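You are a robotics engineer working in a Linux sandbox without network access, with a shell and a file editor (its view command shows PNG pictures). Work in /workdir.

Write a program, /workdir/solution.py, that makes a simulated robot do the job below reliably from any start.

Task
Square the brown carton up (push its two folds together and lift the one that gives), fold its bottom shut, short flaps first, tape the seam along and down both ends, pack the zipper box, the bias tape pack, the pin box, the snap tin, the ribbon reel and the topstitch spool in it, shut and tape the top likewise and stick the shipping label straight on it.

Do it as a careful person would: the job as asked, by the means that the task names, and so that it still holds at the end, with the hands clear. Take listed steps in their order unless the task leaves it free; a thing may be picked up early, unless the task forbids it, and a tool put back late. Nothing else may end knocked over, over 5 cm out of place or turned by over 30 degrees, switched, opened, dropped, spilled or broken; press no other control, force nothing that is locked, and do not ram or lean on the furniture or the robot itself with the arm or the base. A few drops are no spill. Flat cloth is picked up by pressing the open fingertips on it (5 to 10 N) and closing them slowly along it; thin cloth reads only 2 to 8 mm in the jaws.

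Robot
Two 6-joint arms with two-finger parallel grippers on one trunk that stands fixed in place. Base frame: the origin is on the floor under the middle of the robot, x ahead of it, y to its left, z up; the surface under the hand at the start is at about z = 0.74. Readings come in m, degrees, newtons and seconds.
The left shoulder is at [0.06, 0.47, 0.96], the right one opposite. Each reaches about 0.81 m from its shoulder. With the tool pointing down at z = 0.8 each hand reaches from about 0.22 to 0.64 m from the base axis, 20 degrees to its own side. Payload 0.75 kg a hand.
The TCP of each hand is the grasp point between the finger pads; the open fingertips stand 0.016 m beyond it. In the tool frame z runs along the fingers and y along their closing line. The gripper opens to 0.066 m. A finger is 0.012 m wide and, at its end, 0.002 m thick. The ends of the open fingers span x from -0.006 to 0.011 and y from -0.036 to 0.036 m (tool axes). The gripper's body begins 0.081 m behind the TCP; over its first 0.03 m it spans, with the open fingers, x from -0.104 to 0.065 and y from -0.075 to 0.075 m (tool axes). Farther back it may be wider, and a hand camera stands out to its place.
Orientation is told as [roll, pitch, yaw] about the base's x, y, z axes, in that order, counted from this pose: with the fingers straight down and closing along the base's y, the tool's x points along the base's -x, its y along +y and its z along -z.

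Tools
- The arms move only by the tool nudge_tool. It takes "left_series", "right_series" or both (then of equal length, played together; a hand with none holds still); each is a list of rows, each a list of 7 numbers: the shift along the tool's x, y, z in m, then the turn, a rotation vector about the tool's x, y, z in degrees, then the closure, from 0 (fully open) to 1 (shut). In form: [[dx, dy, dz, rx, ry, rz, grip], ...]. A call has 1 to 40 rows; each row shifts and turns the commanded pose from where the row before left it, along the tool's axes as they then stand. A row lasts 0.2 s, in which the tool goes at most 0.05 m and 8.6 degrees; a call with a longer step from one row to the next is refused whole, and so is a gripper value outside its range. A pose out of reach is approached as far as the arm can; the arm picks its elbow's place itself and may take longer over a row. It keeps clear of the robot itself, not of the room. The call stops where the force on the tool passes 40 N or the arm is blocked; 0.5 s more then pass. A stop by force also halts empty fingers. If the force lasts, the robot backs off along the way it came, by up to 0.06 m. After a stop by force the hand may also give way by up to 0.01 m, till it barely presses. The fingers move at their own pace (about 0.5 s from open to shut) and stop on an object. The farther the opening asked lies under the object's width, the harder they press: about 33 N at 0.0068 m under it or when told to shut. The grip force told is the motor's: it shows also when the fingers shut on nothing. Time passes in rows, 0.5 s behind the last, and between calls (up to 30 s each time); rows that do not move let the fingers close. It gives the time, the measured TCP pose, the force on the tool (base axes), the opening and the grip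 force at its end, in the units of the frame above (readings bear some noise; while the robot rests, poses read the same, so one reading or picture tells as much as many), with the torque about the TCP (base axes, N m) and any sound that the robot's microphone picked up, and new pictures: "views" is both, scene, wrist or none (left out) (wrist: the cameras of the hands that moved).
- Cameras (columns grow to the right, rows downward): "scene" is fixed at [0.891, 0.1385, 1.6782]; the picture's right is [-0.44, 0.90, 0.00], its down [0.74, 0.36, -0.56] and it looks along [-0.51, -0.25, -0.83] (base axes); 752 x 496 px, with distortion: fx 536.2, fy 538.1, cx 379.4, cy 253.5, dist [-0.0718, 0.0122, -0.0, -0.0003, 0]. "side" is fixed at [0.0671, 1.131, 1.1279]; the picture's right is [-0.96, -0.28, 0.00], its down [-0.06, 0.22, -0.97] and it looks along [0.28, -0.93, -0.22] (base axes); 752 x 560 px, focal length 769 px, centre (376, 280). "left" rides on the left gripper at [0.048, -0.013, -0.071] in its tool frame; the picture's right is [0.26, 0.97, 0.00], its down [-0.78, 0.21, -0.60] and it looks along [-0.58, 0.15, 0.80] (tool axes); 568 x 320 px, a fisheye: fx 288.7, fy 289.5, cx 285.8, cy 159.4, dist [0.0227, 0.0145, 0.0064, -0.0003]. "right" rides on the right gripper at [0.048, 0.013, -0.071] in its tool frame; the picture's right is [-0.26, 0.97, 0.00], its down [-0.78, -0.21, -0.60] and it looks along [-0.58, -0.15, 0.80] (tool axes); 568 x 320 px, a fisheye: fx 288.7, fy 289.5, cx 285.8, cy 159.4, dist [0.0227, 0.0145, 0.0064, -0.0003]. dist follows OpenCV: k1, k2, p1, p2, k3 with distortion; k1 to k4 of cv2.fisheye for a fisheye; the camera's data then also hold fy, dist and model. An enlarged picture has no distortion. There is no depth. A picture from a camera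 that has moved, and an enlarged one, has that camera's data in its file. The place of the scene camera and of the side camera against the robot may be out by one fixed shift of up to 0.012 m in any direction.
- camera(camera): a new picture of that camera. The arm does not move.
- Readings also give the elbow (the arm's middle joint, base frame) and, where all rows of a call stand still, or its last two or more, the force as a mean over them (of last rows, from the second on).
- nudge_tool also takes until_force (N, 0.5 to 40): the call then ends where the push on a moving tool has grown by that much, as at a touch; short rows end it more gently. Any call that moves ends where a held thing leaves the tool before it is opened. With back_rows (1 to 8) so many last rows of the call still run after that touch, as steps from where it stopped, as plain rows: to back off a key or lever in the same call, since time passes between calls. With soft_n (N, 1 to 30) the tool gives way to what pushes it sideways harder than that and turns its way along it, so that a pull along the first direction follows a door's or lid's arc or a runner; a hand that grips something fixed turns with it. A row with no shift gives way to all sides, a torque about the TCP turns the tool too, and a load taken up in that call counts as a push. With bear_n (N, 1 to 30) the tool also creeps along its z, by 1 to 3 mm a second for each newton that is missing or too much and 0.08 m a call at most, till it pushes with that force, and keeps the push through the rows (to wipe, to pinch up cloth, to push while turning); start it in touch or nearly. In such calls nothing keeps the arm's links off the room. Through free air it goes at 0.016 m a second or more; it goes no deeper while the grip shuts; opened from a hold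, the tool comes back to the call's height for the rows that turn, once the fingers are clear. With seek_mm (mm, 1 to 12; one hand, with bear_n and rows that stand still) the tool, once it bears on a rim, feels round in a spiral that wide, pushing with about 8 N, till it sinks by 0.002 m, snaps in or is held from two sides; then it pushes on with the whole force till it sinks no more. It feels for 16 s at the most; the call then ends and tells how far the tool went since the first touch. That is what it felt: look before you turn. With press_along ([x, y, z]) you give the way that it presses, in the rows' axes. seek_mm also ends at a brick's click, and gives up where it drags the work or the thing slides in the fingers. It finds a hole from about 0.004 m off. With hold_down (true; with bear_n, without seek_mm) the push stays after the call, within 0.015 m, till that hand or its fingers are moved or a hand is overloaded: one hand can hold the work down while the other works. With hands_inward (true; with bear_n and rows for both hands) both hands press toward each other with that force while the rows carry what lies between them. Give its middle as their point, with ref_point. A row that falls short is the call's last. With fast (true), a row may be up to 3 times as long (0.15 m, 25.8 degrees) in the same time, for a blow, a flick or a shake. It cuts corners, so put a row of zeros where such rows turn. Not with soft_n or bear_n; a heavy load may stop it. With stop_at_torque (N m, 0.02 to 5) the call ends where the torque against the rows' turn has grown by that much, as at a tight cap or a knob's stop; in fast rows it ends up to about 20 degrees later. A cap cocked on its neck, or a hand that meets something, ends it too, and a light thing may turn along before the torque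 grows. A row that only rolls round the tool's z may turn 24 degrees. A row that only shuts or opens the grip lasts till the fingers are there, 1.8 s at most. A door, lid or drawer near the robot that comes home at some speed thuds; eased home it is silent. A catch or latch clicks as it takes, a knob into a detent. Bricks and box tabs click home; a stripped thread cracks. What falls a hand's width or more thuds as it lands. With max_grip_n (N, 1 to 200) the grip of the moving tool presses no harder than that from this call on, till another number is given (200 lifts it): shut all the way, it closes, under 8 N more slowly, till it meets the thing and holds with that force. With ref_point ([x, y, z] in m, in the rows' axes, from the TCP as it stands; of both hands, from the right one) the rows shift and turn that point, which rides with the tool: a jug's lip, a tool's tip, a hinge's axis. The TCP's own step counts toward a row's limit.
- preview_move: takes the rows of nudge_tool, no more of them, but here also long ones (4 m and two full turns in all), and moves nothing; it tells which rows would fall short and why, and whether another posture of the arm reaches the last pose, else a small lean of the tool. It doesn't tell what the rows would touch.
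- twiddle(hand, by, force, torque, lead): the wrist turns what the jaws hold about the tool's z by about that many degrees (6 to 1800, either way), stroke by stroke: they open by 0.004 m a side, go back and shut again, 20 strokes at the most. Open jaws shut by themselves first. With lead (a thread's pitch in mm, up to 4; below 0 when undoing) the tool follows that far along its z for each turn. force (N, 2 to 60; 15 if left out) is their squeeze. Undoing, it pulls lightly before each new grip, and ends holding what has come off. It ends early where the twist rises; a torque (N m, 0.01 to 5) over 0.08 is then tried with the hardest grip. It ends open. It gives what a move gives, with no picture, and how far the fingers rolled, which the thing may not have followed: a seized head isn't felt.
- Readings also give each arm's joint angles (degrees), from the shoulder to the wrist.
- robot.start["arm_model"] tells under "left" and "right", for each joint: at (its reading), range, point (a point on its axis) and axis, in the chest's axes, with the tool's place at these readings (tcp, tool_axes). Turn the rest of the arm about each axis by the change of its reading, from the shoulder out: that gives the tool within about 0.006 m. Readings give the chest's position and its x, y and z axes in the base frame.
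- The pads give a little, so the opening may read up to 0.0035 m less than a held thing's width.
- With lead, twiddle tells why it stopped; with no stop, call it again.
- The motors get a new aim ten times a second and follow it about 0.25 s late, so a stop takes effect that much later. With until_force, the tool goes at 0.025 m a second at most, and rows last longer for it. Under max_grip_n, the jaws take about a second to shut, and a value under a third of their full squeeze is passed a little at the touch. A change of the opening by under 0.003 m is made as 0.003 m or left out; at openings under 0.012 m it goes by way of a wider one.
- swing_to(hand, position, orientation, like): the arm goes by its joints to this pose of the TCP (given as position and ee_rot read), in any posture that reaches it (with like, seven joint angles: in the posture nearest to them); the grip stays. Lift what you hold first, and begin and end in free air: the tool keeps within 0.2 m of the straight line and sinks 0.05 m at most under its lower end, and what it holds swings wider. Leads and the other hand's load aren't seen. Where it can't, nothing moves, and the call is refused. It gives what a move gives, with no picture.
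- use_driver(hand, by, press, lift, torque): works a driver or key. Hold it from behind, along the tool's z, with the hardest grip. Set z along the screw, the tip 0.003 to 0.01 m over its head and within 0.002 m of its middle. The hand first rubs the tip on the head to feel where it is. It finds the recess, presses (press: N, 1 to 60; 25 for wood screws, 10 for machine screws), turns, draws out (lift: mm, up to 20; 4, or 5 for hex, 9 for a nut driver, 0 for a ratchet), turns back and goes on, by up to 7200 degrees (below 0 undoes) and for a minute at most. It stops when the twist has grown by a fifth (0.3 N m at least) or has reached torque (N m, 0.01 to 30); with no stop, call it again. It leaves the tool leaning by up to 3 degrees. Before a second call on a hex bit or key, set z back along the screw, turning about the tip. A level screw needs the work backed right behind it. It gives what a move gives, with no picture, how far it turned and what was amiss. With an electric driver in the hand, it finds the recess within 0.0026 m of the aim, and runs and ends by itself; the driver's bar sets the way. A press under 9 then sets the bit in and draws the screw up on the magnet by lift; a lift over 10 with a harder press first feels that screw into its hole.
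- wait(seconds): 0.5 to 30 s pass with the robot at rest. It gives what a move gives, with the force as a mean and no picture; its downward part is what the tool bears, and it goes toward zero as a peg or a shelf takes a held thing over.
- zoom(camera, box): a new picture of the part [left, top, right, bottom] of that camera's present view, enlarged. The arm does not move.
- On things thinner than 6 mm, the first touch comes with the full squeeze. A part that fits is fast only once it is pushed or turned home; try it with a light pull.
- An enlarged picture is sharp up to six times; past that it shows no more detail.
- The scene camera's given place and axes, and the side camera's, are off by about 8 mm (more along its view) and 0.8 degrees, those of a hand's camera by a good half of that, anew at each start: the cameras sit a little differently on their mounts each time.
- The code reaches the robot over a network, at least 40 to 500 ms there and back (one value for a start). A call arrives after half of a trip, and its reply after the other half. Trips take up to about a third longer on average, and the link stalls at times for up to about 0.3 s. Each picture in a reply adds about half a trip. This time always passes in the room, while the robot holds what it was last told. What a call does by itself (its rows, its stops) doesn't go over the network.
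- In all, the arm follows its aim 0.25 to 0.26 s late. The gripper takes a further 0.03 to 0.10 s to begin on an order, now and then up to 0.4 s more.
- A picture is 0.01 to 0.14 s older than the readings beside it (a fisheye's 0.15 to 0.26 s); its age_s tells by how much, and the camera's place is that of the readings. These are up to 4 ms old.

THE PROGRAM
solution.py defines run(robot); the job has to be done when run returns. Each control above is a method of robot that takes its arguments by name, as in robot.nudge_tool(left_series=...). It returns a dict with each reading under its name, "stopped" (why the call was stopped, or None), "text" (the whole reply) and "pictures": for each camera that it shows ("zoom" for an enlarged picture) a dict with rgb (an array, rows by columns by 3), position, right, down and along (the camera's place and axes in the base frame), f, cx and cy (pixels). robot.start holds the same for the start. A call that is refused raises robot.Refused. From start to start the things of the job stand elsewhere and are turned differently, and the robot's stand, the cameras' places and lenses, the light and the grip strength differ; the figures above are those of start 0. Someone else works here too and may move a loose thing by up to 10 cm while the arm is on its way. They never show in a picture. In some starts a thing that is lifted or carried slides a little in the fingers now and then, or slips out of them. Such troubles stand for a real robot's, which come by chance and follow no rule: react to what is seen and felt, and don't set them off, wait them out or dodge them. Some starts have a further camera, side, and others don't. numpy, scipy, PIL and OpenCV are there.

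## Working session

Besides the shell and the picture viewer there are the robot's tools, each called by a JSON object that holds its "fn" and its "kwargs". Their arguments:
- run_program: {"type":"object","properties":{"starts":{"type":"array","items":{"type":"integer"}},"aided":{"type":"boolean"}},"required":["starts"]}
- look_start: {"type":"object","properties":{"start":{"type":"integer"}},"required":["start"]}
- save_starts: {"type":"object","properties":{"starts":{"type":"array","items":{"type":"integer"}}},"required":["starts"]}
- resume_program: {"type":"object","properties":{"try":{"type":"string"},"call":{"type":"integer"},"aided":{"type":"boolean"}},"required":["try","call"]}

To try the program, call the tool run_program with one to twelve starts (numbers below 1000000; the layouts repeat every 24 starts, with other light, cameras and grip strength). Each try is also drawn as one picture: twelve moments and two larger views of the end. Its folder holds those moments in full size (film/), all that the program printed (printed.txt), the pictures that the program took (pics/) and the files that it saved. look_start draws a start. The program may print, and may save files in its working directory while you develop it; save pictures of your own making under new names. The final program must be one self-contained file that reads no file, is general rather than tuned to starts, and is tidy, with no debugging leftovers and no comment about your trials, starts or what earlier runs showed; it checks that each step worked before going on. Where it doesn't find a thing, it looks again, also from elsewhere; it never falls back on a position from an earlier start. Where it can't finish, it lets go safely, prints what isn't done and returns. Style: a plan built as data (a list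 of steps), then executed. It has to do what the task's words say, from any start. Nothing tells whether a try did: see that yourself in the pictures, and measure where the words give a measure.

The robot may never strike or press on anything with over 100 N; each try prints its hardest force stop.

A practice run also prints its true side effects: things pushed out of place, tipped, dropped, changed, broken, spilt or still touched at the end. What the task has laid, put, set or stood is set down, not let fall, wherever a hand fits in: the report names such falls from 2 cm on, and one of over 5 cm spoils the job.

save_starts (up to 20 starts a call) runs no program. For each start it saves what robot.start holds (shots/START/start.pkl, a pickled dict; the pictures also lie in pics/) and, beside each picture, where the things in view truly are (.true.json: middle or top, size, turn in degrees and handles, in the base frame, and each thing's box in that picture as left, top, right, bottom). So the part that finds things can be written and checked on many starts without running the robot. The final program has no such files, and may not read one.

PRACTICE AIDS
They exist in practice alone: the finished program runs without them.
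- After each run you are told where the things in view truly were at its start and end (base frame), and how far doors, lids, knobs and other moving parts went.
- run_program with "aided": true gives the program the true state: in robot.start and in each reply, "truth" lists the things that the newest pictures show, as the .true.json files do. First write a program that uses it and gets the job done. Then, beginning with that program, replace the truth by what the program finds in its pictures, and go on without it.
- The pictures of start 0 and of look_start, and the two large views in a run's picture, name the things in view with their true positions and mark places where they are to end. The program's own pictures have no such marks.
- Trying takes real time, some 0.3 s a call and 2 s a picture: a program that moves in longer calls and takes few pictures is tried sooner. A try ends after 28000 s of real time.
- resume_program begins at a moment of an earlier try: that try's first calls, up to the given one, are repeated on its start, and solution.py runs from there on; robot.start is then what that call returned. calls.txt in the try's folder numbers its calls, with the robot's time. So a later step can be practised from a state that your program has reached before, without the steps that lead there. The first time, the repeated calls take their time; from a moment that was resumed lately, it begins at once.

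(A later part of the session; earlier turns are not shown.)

View /tmp/m.png

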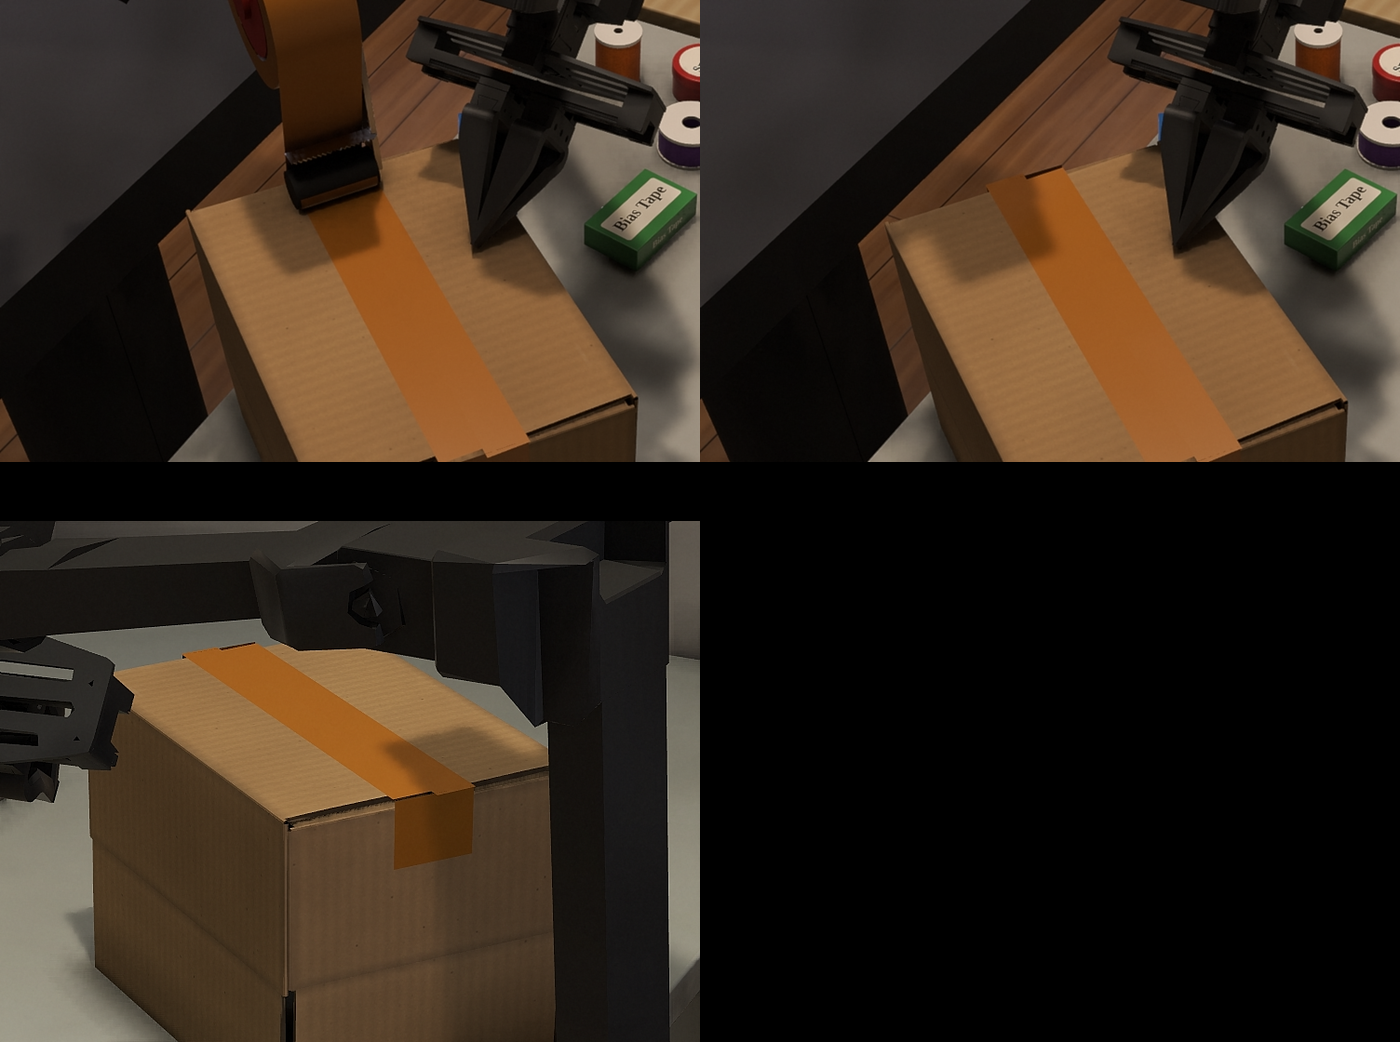

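```bash
cd /workdir; cp solution.py dev/x_tape.py; ls dev runs | head -120
```

```text
dev:
__pycache__
core.py
dbg.py
dry.py
geom.py
lib.py
mont.py
servo_fit.py
st
viz.py
x_crease.py
x_gun.py
x_long.py
x_short.py
x_tape.py
x_tipup.py
x_yaw.py

runs:
003_start8
004_start8
005_start8
006_start7
007_start23
008_start23
009_start23
010_start23
011_start23
012_start23
013_start23
014_start23
015_start23
016_start23
017_start23
018_start23
019_start23
019_start7
020_start23
021_start23
022_start23
023_start23
024_start23
025_start23
026_start23
027_start23
028_start23
029_start23
030_start23
031_start23
032_start23
033_start23
034_start23
035_start23
036_start23
037_start23
038_start23
039_start23
040_start23
041_start23
042_start23
043_start23
044_start23
045_start23
046_start23
047_start23
048_start23
049_start23
050_start23
051_start23
052_start23
053_start23
054_start23
```

```bash
cd /workdir; cat dev/core.py; cat dev/dbg.py
```

```text
import numpy as np
from scipy.spatial.transform import Rotation

# ---------------------------------------------------------------- geometry

X, Y, Z = np.eye(3)
TOOL_DOWN = np.diag([-1.0, 1.0, -1.0])


def vec(*values):
    return np.array(values, float)


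def unit(v):
    return np.asarray(v, float) / np.linalg.norm(v)


def rot(vector):
    """Rotation matrix of a rotation vector in degrees."""
    return Rotation.from_rotvec(np.array(vector, float), degrees=True).as_matrix()


def rotvec(matrix):
    return Rotation.from_matrix(matrix).as_rotvec(degrees=True)


def sind(angle):
    return np.sin(np.radians(angle))


def cosd(angle):
    return np.cos(np.radians(angle))


def wrap(angle, period=360.0):
    return (angle + period / 2) % period - period / 2


def attitude(heading, lean, spin=0.0):
    """Tool axes: fingers lean from straight down toward a heading, then spin about themselves.

    Without spin the jaws close across the heading and the camera is on the lower side."""
    return rot(Z * heading) @ rot(Y * -lean) @ TOOL_DOWN @ rot(Z * spin)


# ---------------------------------------------------------------- arms

SIDES = ('left', 'right')
UPPER_ARM, FOREARM, HAND = vec(0.0595, 0, 0.3), 0.3, 0.2
JOINT_MIN, JOINT_MAX = vec(-170, -104, 6, -174, -104, -174), vec(170, 69, 176, 174, 125, 174)
ROW_SHIFT, ROW_TURN, CALL_ROWS = 0.0495, 8.5, 40
OPENING = 0.066
COMPLIANCE = vec(0, 0.52, 1.25, 2.0, 2.0, 3.0)


class Setback(Exception):
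    """A step did not come out as it should."""


class Arm:
    """Kinematics of one arm, and a model of how its soft joints trail their command."""

    def __init__(self, side):
        self.side = side
        self.sign = 1.0 if side == 'right' else -1.0
        self.shoulder = vec(0.06, -0.47 * self.sign, 0.96)
        self.way = np.zeros(6)
        self.grip = 0.0
        self.weight, self.weight_at = 0.0, np.zeros(3)

    def read(self, reply):
        self.p = np.array(reply[self.side + '_position'])
        self.R = Rotation.from_euler('xyz', reply[self.side + '_ee_rot'], degrees=True).as_matrix() @ TOOL_DOWN
        self.q = np.delete(np.array(reply[self.side + '_joint angles'], float), 2)
        self.width = reply[self.side + '_width']
        self.force = np.array(reply[self.side + '_wrist_force'])

    def chain(self, q):
        """Tool pose, joint axes and points on them."""
        waist = rot(Z * self.sign * q[0])
        upper = waist @ rot(Y * q[1])
        elbow = self.shoulder + upper @ UPPER_ARM
        fore = upper @ rot(Y * q[2]) @ rot(Z * self.sign * q[3])
        wrist = elbow + FOREARM * fore[:, 2]
        R = fore @ rot(Y * q[4]) @ rot(Z * self.sign * q[5])
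        axes = np.array([self.sign * Z, waist[:, 1], waist[:, 1], self.sign * fore[:, 2], fore[:, 1],
                         self.sign * R[:, 2]])
        points = np.array([self.shoulder, self.shoulder, elbow, wrist, wrist, wrist])
        return wrist + HAND * R[:, 2], R, axes, points

    def joints(self, p, R, near=None):
        """Joint angles for a pose, in the wrist posture nearest to `near`; None if it is too far off."""
        w = p - HAND * R[:, 2] - self.shoulder
        a, b, d = np.linalg.norm(UPPER_ARM), FOREARM, np.linalg.norm(w)
        if d > a + b - 0.001:
            return None
        bend = np.arccos(np.clip((d * d - a * a - b * b) / (2 * a * b), -1, 1))
        rise = np.arctan2(np.hypot(w[0], w[1]), w[2]) - np.arctan2(b * np.sin(bend), a + b * np.cos(bend))
        waist, crook = np.arctan2(w[1], w[0]), np.arctan2(UPPER_ARM[0], UPPER_ARM[2])
        M = (rot(Z * np.degrees(waist)) @ rot(Y * np.degrees(rise + bend))).T @ R
        q = np.degrees([self.sign * waist, rise - crook, bend + crook, self.sign * np.arctan2(M[1, 2], M[0, 2]),
                        np.arccos(np.clip(M[2, 2], -1, 1)), self.sign * np.arctan2(M[2, 1], -M[2, 0])])
        if near is None:
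            return q
        options = [q, q * vec(1, 1, 1, 1, -1, 1) + vec(0, 0, 0, 180, 0, 180)]
        return min((near + wrap(option - near) for option in options), key=lambda o: np.abs(o - near).sum())

    def lag(self, q, way):
        """How far each joint rests from its command after turning the given way: sag less friction."""
        p, R, axes, points = self.chain(q)
        lever = -np.cross(axes, p - 0.11 * R[:, 2] - points)[:, 2]
        burden = -np.cross(axes, p + R @ self.weight_at - points)[:, 2] * self.weight
        friction = vec(0.22, 0.33 + 1.7 * abs(lever[1]), 0.5, 0.18, 0.28, 0.22)
        return vec(0, 2.4, 1.3, 5.0, 3.0, 0) * lever + COMPLIANCE * burden - way * friction

    def rebase(self):
        """In free air the command follows from the readings."""
        self.goal = (self.p, self.R)
        self.goal_q = self.joints(self.p, self.R, self.q)
        if self.goal_q is None:
            self.goal_q = self.q
        self.aim = self.chain(self.goal_q - self.lag(self.goal_q, self.way))[:2]

    def command(self, p, R):
        """The pose to ask for, so that the arm comes to the one given."""
        q = self.joints(p, R, self.goal_q)
        if q is None or (q < JOINT_MIN).any() or (q > JOINT_MAX).any():
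            raise Setback(f'the {self.side} arm does not reach {np.round(p, 3)}, joints {q}')
        self.way = np.clip(self.way + (q - self.goal_q) / 0.15, -1, 1)
        self.goal, self.goal_q = (p, R), q
        return self.chain(q - self.lag(q, self.way))[:2]


def between(a, b, share):
    return a[0] + (b[0] - a[0]) * share, a[1] @ rot(rotvec(a[1].T @ b[1]) * share)


def row_count(a, b, shift, turn):
    return max(1, int(np.ceil(max(np.linalg.norm(b[0] - a[0]) / shift,
                                  np.linalg.norm(rotvec(a[1].T @ b[1])) / turn) - 1e-6)))


class Rig:
    """Moves both hands through waypoints given in the base frame."""

    def __init__(self, robot):
        self.robot = robot
        self.arms = {side: Arm(side) for side in SIDES}
        self.left, self.right = self.arms['left'], self.arms['right']
        self.note(robot.start)
        for arm in self.arms.values():
            arm.rebase()

    def note(self, reply):
        self.reply = reply
        for arm in self.arms.values():
            arm.read(reply)

    def call(self, name, **arguments):
        return getattr(self.robot, name)(**arguments)

    def move(self, left=None, right=None, speed=0.2, spin=38.0, free=SIDES, rest=0, **options):
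        """Waypoints are (place, axes, closure); None or a missing entry keeps the value before.

        `free` names the hands that end in free air. Returns why the move was stopped, or None."""
        paths = {side: path if isinstance(path, list) else [path]
                 for side, path in zip(SIDES, (left, right)) if path is not None}
        rows = {side: [] for side in paths}
        for index in range(max(map(len, paths.values()))):
            starts, ends = {}, {}
            for side, path in paths.items():
                arm = self.arms[side]
                p, R, grip = (*path[min(index, len(path) - 1)], None, None)[:3]
                starts[side] = arm.goal
                ends[side] = (arm.goal[0] if p is None else p, arm.goal[1] if R is None else R)
                arm.grip = arm.grip if grip is None else float(grip)
            count = max(row_count(starts[side], ends[side], speed * 0.2, spin * 0.2) for side in paths)
            for step in range(1, count + 1):
                self.add_rows(rows, {side: self.arms[side].command(*between(starts[side], ends[side], step / count))
                                     for side in paths})
        for _ in range(rest):
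            self.add_rows(rows, {side: self.arms[side].aim for side in paths})
        for first in range(0, len(rows[next(iter(paths))]), CALL_ROWS):
            series = {side + '_series': rows[side][first:first + CALL_ROWS] for side in paths}
            self.note(self.call('nudge_tool', views='none', **series, **options))
            if self.reply['stopped']:
                break
        for side in paths:
            arm = self.arms[side]
            if self.reply['stopped'] or side in free:
                arm.rebase()
            if self.reply['stopped']:
                arm.aim = (arm.p, arm.R)
        return self.reply['stopped']

    def swing(self, **poses):
        """Takes hands through free air by their joints, so that the wrists unwind on the way."""
        ends = {side: self.arms[side].joints(*pose[:2]) for side, pose in poses.items()}
        if any(q is None for q in ends.values()):
            raise Setback('a hand does not reach its place')
        count = int(max(np.abs(q - self.arms[side].goal_q).max() for side, q in ends.items()) / 4) + 1
        paths = {side: [(*self.arms[side].chain(between_joints)[:2], (*poses[side], None)[2])
                        for between_joints in np.linspace(self.arms[side].goal_q, q, count + 1)[1:]]
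                 for side, q in ends.items()}
        return self.move(**paths, speed=0.24, spin=42)

    def add_rows(self, rows, aims):
        starts = {side: self.arms[side].aim for side in aims}
        count = max(row_count(starts[side], aims[side], ROW_SHIFT, ROW_TURN) for side in aims)
        for side, aim in aims.items():
            arm = self.arms[side]
            for step in range(1, count + 1):
                (p, R), arm.aim = arm.aim, between(starts[side], aim, step / count)
                rows[side].append([*map(float, R.T @ (arm.aim[0] - p)), *map(float, rotvec(R.T @ arm.aim[1])),
                                   arm.grip])

    def settle(self, within=0.002, tries=3, **poses):
        """Corrects hands in free air until they read close to their poses."""
        for _ in range(tries):
            poses = {side: pose for side, pose in poses.items()
                     if np.linalg.norm(self.arms[side].p - pose[0]) > within}
            if not poses:
                return
            self.move(**poses, rest=1)
import os,pickle,time
from core import *
import lib
from lib import project,truth
np.set_printoptions(precision=3,suppress=True,linewidth=160)
f_=lambda v:','.join('%d'%round(x) for x in v)
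Arm.weight=0.; Arm.weight_at=np.zeros(3)
class Dbg:
    n=0; quiet=False
    def call(s,name,**a):
        s.n+=1; r=getattr(s.robot,name)(**a)
        if name not in('camera','zoom'):
            for ln in r['text'].split('\n'):
                if not any(ln.startswith(k) for k in ('t:','left_','right_','chest','stops so','stopped')) and 'joints allow' not in ln and ln.strip(): print('   NOTE',s.n,ln[:200])
            if r['stopped']: print('   STOP',s.n,r['stopped'][:160])
        if 'truth' in r and r['truth']: s.T={**getattr(s,'T',{}),**truth(r)}; s.Tnow=truth(r)
        return r
    def rep(s,h,tag='',want=None,pt=(0,0,0),q=False):
        a=s.arms[h]; g=want or a.goal; pt=np.array(pt)
        print(f"[{s.n}]{tag} {h[0]} p={f_((a.p+a.R@pt)*1000)} e={f_((a.p+a.R@pt-g[0]-g[1]@pt)*1000)} r={f_(rotvec(a.R@g[1].T))} F={f_(a.force)} w={a.width*1000:.0f}"+(f" q={f_(a.q)}" if q else ''))
    def snap(s,P,size=.25,cam='scene',say=True):
        pic=s.fixed[cam]; u,v=project(pic,P)[0]; k=size*pic['f']/np.linalg.norm(np.array(P)-pic['position']); H,W=pic['rgb'].shape[:2]
        r=s.call('zoom',camera=cam,box=[float(x) for x in (max(0,u-k),max(0,v-k*.66),min(W,u+k),min(H,v+k*.66))])
        if say: s.say()
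        return r
    def say(s):
        T=getattr(s,'Tnow',{}); out=[]
        for n,t in sorted(T.items()):
            if 'now' in t and 'back wall' not in n: out.append(''.join(w[0] for w in n.split()[2:4])+'=%d'%t['now'])
        o=lambda n:(f"{n.split()[-1]}({f_(np.array(T[n]['centre'])*1000)} yaw {T[n].get('yaw')} tilt {T[n].get('tilt')}) " if n in T else '')
        print(f'   [{s.n}] T',o('brown carton')+o('red tape gun'),' '.join(out))
    def save(s,name):
        pickle.dump({k:v for k,v in s.__dict__.items() if k not in('robot','reply')},open(f'/workdir/dev/st/{name}.pkl','wb')); print('SAVED',name,'at call',s.n)
class DRig(Dbg,Rig): pass
def begin(robot,name=None,cls=DRig):
    if name:
        b=cls.__new__(cls); b.__dict__.update(pickle.load(open(f'/workdir/dev/st/{name}.pkl','rb'))); b.robot=robot
        if 'left_position' in robot.start: b.note(robot.start)
    else:
        b=cls(robot); b.fixed={k:v for k,v in robot.start['pictures'].items() if k in('scene','side')}; b.T=b.Tnow=truth(robot.start)
    return b
def at(P,R,pt,grip=None): return (np.array(P,float)-R@np.array(pt),R,grip)
from scipy.optimize import least_squares
def gun_true(b,guess):
    t=b.T['red tape gun']; c=np.array(t['centre']); h=np.array(t['handles'][0])
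    def res(x):
        G=rot(x)@guess; hz=np.hypot(G[0,0],G[1,0])
        return np.r_[(G@vec(-.093,-.017,0)-(h-c))*1000,np.degrees(np.arccos(np.clip(G[2,2],-1,1)))-t['tilt'],wrap(np.degrees(np.arctan2(G[1,0],G[0,0]))-t['yaw'])*hz*(hz>.3)]
    s=least_squares(res,np.zeros(3)); return c,rot(s.x)@guess
def gun_in_tool(b,guess,say=True):
    r=b.right; c,G=gun_true(b,r.R@guess); Gt=r.R.T@G; ro=r.R.T@(c+G@vec(.141,-.05,0)-r.p)
    if say: print('      gun: roller',f_((c+G@vec(.141,-.05,0))*1000),'in tool',f_(ro*1000),'turn',f_(rotvec(Gt@np.diag([1.,-1,-1]))),'w',f_(G[:,2]*100),'phi %.0f'%np.degrees(np.arctan2(-G[2,1],-G[2,0])))
    return Gt,ro

import geom
def obst(**boxes):
    """obst(name=(centre,half[,R]) or None)"""
    for k,v in boxes.items():
        if v is None: geom.OBST.pop(k,None)
        else: geom.OBST[k]=(np.array(v[0],float),v[2] if len(v)>2 else np.eye(3),np.array(v[1],float))
```

```bash
cd /workdir; for f in runs/025_start23/solution.py dev/x_tipup.py dev/x_short.py dev/x_crease.py dev/x_gun.py runs/050_start23/solution.py dev/x_tape.py; do echo "=== $f"; cat $f; done
```

```text
=== runs/025_start23/solution.py
import sys
sys.path.insert(0,'/workdir/dev')
from dbg import *
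def run(robot):
    b=begin(robot,'sq')
    def frame():
        c=b.T['brown carton']; o=vec(*c['centre'][:2],.74); C=rot(Z*c['yaw']); return c['yaw'],lambda x,y,z:o+C@vec(x,y,z)
    yaw,W=frame(); y=-.035; z0=0
    RR=attitude(yaw+180,45,90); lo=vec(0,-.0355,.016)
    def arc(a0,a1,tag=''):
        A=np.linspace(a0,a1,int(abs(a1-a0)/12)+2)[1:]
        b.move(right=[at(W(.12+.157*cosd(a),y,z0+.157*sind(a)),RR,lo) for a in A],speed=.15,free=()); b.rep('right',tag+'arc%d'%a1,None,lo); b.snap(W(.1,0,.05),.25)
    arc(40,3)
    arc(3,92); b.call('wait',seconds=15); arc(92,3,'held ')
    arc(3,120); arc(120,20)
    arc(20,145); arc(145,30); b.call('wait',seconds=10); b.snap(W(.1,0,.05),.25)
    b.save('sq2')
=== dev/x_tipup.py
import sys
sys.path.insert(0,'/workdir/dev')
from dbg import *
tip=vec(0,0,.016)
def pinch(c,tilt,g,yaw=0,lean0=82,bend=(0,0),r=.055,up=.01):
    C=rot(Z*yaw)@rot(Y*tilt); out={}
    for (h,s),be in zip((('left',1),('right',-1)),bend):
        B=rot(Z*-s*be); p=vec(-.05,s*.122,up)+B@vec(-r,0,0)
        out[h]=(c+C@p,C@B@attitude(0,lean0,0),g)
    return out
def paths(P): return {h:[p[h] for p in P] for h in SIDES}
def run(robot):
    b=begin(robot,'pre'); L,Rr=b.left,b.right
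    c=vec(.509,-.023-.022,.829)
    def rep(t): b.rep('left',t,None,tip); b.rep('right','',None,tip)
    obst(tube=(c,(.135,.135,.087)))
    b.move(left=[(L.p+vec(-.06,.1,.12),)],right=[(Rr.p+vec(-.06,-.08,.12),)])
    P=pinch(c+vec(-.04,0,.06),25,0,r=.12)
    b.swing(**{h:(p[0]+Y*(.1 if h=='left' else -.1),p[1],0) for h,p in P.items()})
    b.move(**paths([P,pinch(c,0,0,r=.112,lean0=70,up=.02)])); b.snap(c,.3); obst(tube=None)
    b.move(**pinch(c,0,0),speed=.08); b.move(**pinch(c,0,1),rest=4,free=()); rep('pinched'); b.snap(c,.3)
    c2=vec(.44,-.08,.74+.135)
    P=[pinch(c+(c2-c)*[t/90,t/90,0]+Z*(.135*sind(t)+.089*cosd(t)-.089+.015),t,1,bend=(t/90*15,0)) for t in range(0,91,10)]
    b.move(**paths(P),speed=.1,spin=25,free=()); rep('air'); b.snap(c2,.3)
    b.move(**pinch(c2-Z*.003,90,1,bend=(15,0)),speed=.04,free=(),rest=2); rep('down'); b.snap(c2,.3)
    b.move(**pinch(c2,90,.3,bend=(15,0)),rest=3); b.move(**pinch(c2,90,.3,bend=(25,10),r=.115),speed=.1); b.snap(c2,.3)
    b.save('up')
=== dev/x_short.py
import sys
sys.path.insert(0,'/workdir/dev')
from dbg import *
tip=vec(0,0,.016)
def paths(P): return {h:[p[h] for p in P] for h in SIDES}
def run(robot):
    b=begin(robot,'up'); L,Rr=b.left,b.right
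    c=vec(.435,-.077,.926)
    def rep(t): b.rep('left',t,None,tip); b.rep('right','',None,tip)
    def flap(a,r=.055,lean=None):
        if lean is None: lean=np.interp(a,(0,90,130,150),(55,35,15,2))
        return {h:at(c+vec(0,s*(.124-r*sind(a)+.004*cosd(a)),r*cosd(a)+.004*sind(a)),attitude(-90*s,lean,90*s*SP),tip,1) for h,s in (('left',1),('right',-1))}
    SP=-1
    obst(tube=(c-Z*.05,(.089,.124,.135)))
    b.move(left=(L.p+vec(0,.08,.01),L.R@rot(X*0)),right=(Rr.p+vec(0,-.08,.01),))
    b.swing(**{h:(p[0]+Y*(.03 if h=='left' else -.03),p[1],1) for h,p in flap(-30).items()})
    obst(tube=(c-Z*.095,(.089,.124,.092)))
    def arc(A,**k):
        b.move(**paths([flap(a,**k) for a in A]),speed=.1,free=()); rep(str(A[-1])); b.snap(c,.25)
    arc([-30,0,20,40,60,75,90]); arc([70,50,30,10,-10]); arc([10,30,50,70,90,110,130]); arc([110,90,70,50,30,10,-10])
    b.save('short')
    arc([10,30,50,70,90,110,130,150]); arc([130,110,90,70,50,30,10,-10]); b.call('wait',seconds=10); b.snap(c,.25)
    b.save('short2')
=== dev/x_crease.py
import sys
sys.path.insert(0,'/workdir/dev')
from dbg import *
tip=vec(0,0,.016)
def paths(P): return {h:[p[h] for p in P] for h in SIDES}
def run(robot):
    b=begin(robot,'short'); L,Rr=b.left,b.right
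    c=vec(.433,-.074,.926); C=rot(Z*3)
    def rep(t): b.rep('left',t,None,tip); b.rep('right','',None,tip)
    obst(near=(c+vec(-.087,0,.044),(.002,.12,.044)),far=(c+vec(.087,0,.044),(.002,.12,.044)))
    def crease(d,z,w):
        return {h:at(c+C@vec(.012,s*(.12-d+w/2),z),C@attitude(0,12,0),tip,1-w/.066) for h,s in (('left',1),('right',-1))}
    b.move(left=(L.p+vec(0,.03,.04),),right=(Rr.p+vec(0,-.03,.04),))
    b.swing(**crease(.045,.06,.066)); b.snap(c,.25)
    b.move(**crease(.045,-.035,.066),speed=.08,free=()); rep('in'); b.snap(c,.25)
    for w in (.04,.026,.018,.012):
        b.move(**crease(w/2+.001,-.035,w),speed=.04,rest=3,free=()); rep(str(w)); b.snap(c,.25)
    b.move(**crease(.04,-.035,.066),rest=2,free=()); b.move(**crease(.04,.06,.066),speed=.08); b.snap(c,.25)
    b.save('creased')
=== dev/x_gun.py
import sys
sys.path.insert(0,'/workdir/dev')
from dbg import *
tip=vec(0,0,.016); H=50
GRIP=vec(-.05,-.017,-.005); ROLLER=vec(.141,-.05,0); NOSE=vec(.153,-.05,-.029); GT=np.diag([1.,-1,-1]); UP=rot(Z*-90)@rot(Y*90)
def gpose(P,G,pt,grip=None): return (P+G@(GRIP-pt),G@GT,grip)
def carton(b):
    t=b.T['brown carton']
    if t['centre'][2]<.8: return vec(.46,-.12,.926),rot(Z*(H-90))
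    C=rot(Z*t['yaw']); return np.array(t['centre'])*vec(1,1,0)+C@vec(0,.087,.926),C
def run(robot):
    b=begin(robot,'creased'); L,Rr=b.left,b.right
    c=vec(.434,-.078,.926)
    def rep(t): b.rep('left',t,None,tip); b.rep('right','',None,tip)
    def grip(c,yaw,g,z=.055): return (c+rot(Z*yaw)@vec(-.087,-.035,z),attitude(yaw-90,0,0),g)
    b.move(left=[(L.p+vec(0,.03,.05),),(L.p+vec(-.03,.15,.05),)],right=[(Rr.p+vec(0,0,.05),),(Rr.p+vec(0,-.06,.08),)])
    b.swing(right=grip(c+vec(0,-.08,0),3,.3,.125)); b.move(right=grip(c,3,.3,.125))
    b.move(right=grip(c,3,.3),speed=.1); b.move(right=grip(c,3,1),rest=3,free=()); b.rep('right','pinch')
    c2=vec(.46,-.12,.926)
    b.move(right=[grip(c+(c2-c)*k,3+(H-3)*k,1,.053) for k in np.linspace(0,1,10)],speed=.1,spin=30,free=(),rest=2); b.rep('right','turned')
    C=rot(Z*(H-90)); c=c2+C@vec(0,-.008,0)
    obst(tube=(c-Z*.095,(.124,.089,.085),C))
    def arc(s,a,r,lead,x):
        n=vec(0,-s*cosd(a),-sind(a)); d=vec(0,-s*sind(a),cosd(a))
        return c+C@(vec(x,s*.085,.004)+d*r+n*(lead-.004))
    RL=attitude(-58,40,0)
    def lf(a,lead=.008): return at(arc(1,a,.065,lead,-.035),RL,tip,1)
    def rf(a,lead=.008): return at(arc(-1,a,.062,lead,.035),attitude(H,np.interp(a,(0,90),(55,45)),90),tip,1)
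    p=lf(-30); b.swing(left=(p[0]+C@Y*.03,p[1],p[2]))
    b.move(left=[lf(a) for a in (-30,0,20,40,60,75,90)]+[lf(90,.028)],speed=.1,free=()); rep('90'); b.snap(c,.25)
    b.move(right=grip(c2,H,.3),rest=2); b.move(right=grip(c2,H,.3,.125)); b.move(right=(Rr.p+C@vec(.03,-.08,0),))
    p=rf(-30); b.swing(right=(p[0]-C@Y*.03,p[1],p[2]))
    b.move(right=[rf(a) for a in (-30,0,20,40,60,75,90)]+[rf(90,.02)],speed=.1,free=()); rep('90'); b.snap(c,.25)
    c,C=carton(b)
    b.move(left=[lf(90,0),at(c+C@vec(-.04,0,.008),RL,tip,0)],speed=.05,rest=2,free=()); rep('astride')
    b.move(left=at(c+C@vec(-.04,0,-.018),RL,tip,0),speed=.05,free=())
    b.move(right=[rf(a,lead=0) for a in (70,40,0)]); b.rep('left','hold',None,tip)
    b.snap(c,.2); b.save('held')
    t=b.T['red tape gun']; g=np.array(t['centre']); G0=rot(Z*t['yaw'])
    b.move(right=(Rr.p+vec(0,-.1,.03),))
    b.swing(right=gpose(g+Z*.12,G0,vec(0,0,0),0)); b.move(right=gpose(g+Z*.06,G0,vec(0,0,0),0))
    b.move(right=gpose(g,G0,vec(0,0,0),0),speed=.08); b.settle(right=gpose(g,G0,vec(0,0,0),0)); b.move(right=(None,None,1),rest=4,free=()); b.rep('right','grip',q=True)
    geom.PAY['right']=(geom.GUN-GRIP)@GT
    beta=-8; p0=g+G0@GRIP; p1=Rr.shoulder+rot(Z*beta)@X*.47; path=[]
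    def nose_down(P,G): return (vec(P[0],P[1],.74+(G@(GRIP-NOSE))[2]),G@GT)
    for s in np.linspace(0,1,13)[1:]:
        path.append(nose_down(p0+(p1-p0)*s-Y*.05*np.sin(np.pi*s),rot(Z*(t['yaw']+s*(180+beta-t['yaw'])))@rot(Y*min(3,12*s))))
    b.move(right=path,speed=.15,free=()); b.rep('right','yawed',q=True)
    Rr.weight,Rr.weight_at=2.,vec(.07,-.02,0)
    b.move(right=[nose_down(p1,rot(Z*(180+beta))@rot(Y*p)) for p in np.linspace(3,90,12)[1:]],speed=.15,spin=35,free=()); b.rep('right','up',q=True)
    Rr.weight=4.5
    c,C=carton(b)
    def ro(x,z,phi=-10,y=0): return gpose(c+C@vec(x,y,z+.008),C@rot(Y*phi)@UP,ROLLER)
    b.move(right=[(p1*vec(1,1,0)+Z*1.05,None),ro(.2,-.06,y=-.08),ro(.17,-.06)],speed=.15,free=()); b.rep('right','far',q=True); print(Rr.q-Rr.goal_q)
    b.snap(c+vec(.1,0,.05),.3); b.Gt,b.ro=gun_in_tool(b,GT); b.call('camera',camera='left'); b.call('camera',camera='right')
    b.save('gunup')
=== runs/050_start23/solution.py
import sys
sys.path.insert(0,'/workdir/dev')
from dbg import *
tip=vec(0,0,.016); H=50
GRIP=vec(-.05,-.017,-.005); ROLLER=vec(.141,-.05,0); NOSE=vec(.153,-.05,-.029); GT=np.diag([1.,-1,-1]); UP=rot(Z*-90)@rot(Y*90)
def run(robot):
    b=begin(robot,'gunup'); L,Rr=b.left,b.right; Rr.weight=.6
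    geom.PAY['right']=(geom.GUN-GRIP)@GT
    C=rot(Z*-38); c=vec(.455,-.137,.934)
    def ro(x,z,phi=-10): return at(c+C@vec(x,0,z),C@rot(Y*phi)@UP@b.Gt.T,b.ro)
    def rep(t,cam=True):
        print(t,'roller',f_(C.T@(Rr.p+Rr.R@b.ro-c)*1000),end=' '); b.rep('right',t,None,b.ro,q=True)
        if cam: b.snap(c+C@vec(.12,0,-.02),.12); gun_in_tool(b,b.Gt)
    for phi,d in ((-5,.014),(10,.008),(22,.008),(34,.008),(45,.008)):
        b.move(right=ro(.155,-.055,phi),speed=.1,free=())
        b.move(right=[ro(.137-d,-.055,phi),ro(.137-d,-.01,phi)],speed=.04,free=()); txt=b.reply['text']; rep(str(phi))
        if 'rip' in txt.replace('grip',''): break
    print({k:v for k,v in b.reply.items() if k not in('text','pictures','truth') and not k.startswith(('left','right','chest'))})
    b.move(right=[ro(.124+.005*cosd(a),-.004+.007*sind(a),phi) for a in (30,60,90)]+[ro(.09,.002,phi/2),ro(.02,.002,-12)],speed=.04,free=()); rep('top')
    b.c,b.C=c,C; b.save('top1')
=== dev/x_tape.py
import sys
sys.path.insert(0,'/workdir/dev')
from dbg import *
tip=vec(0,0,.016); H=50
GRIP=vec(-.05,-.017,-.005); ROLLER=vec(.141,-.05,0); NOSE=vec(.153,-.05,-.029); GT=np.diag([1.,-1,-1]); UP=rot(Z*-90)@rot(Y*90)
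def run(robot):
    b=begin(robot,'top1'); L,Rr=b.left,b.right; Rr.weight=.6
    geom.PAY['right']=(geom.GUN-GRIP)@GT
    C=rot(Z*-37); c=vec(.453,-.136,.934); b.ro=vec(.203,.03,-.005)
    obst(tube=(c-Z*.1,(.124,.089,.1),C))
    def ro(x,z,phi=-10): return at(c+C@vec(x,0,z),C@rot(Y*phi)@UP@b.Gt.T,b.ro)
    def rep(t,cam=True):
        print(t,'roller',f_(C.T@(Rr.p+Rr.R@b.ro-c)*1000),end=' '); b.rep('right',t,None,b.ro,q=True)
        if cam: b.snap(c+C@vec(-.05,0,0),.2); gun_in_tool(b,b.Gt)
    RL=attitude(-90,50,0)
    b.move(left=[at(c+C@vec(-.05,0,.04),L.goal[1],tip,0),at(c+C@vec(-.04,.06,.04),RL,tip,1)],speed=.08)
    b.move(left=at(c+C@vec(-.02,.062,-.045),RL,tip,1),speed=.05,free=()); b.rep('left','anchor',None,tip)
    b.move(right=[ro(.01,-.006,-14),ro(-.05,-.012,-25),ro(-.1,-.014,-42)],speed=.04,free=()); rep('end')
    b.save('top2')
    b.move(right=[ro(-.115,-.014,-52),ro(-.12,-.018,-58),ro(-.108,-.03,-62),ro(-.104,-.065,-62)],speed=.03,free=()); rep('leg',False); b.rep('left','anchor',None,tip)
    b.save('leg2')
    for phi in (-50,-40,-30):
        b.move(right=ro(-.108,-.065,phi),speed=.03,spin=15,free=()); rep(str(phi),False)
    b.move(right=ro(-.17,-.06,-35),speed=.05,free=()); rep('off',False)
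    b.move(right=ro(-.19,.1,-10),speed=.1,free=()); rep('up')
    b.move(left=[at(c+C@vec(-.02,.07,.05),RL,tip,1),(vec(.42,.25,1.05),RL)],speed=.1,free=())
    b.snap(c-Z*.05,.2,'side')
```

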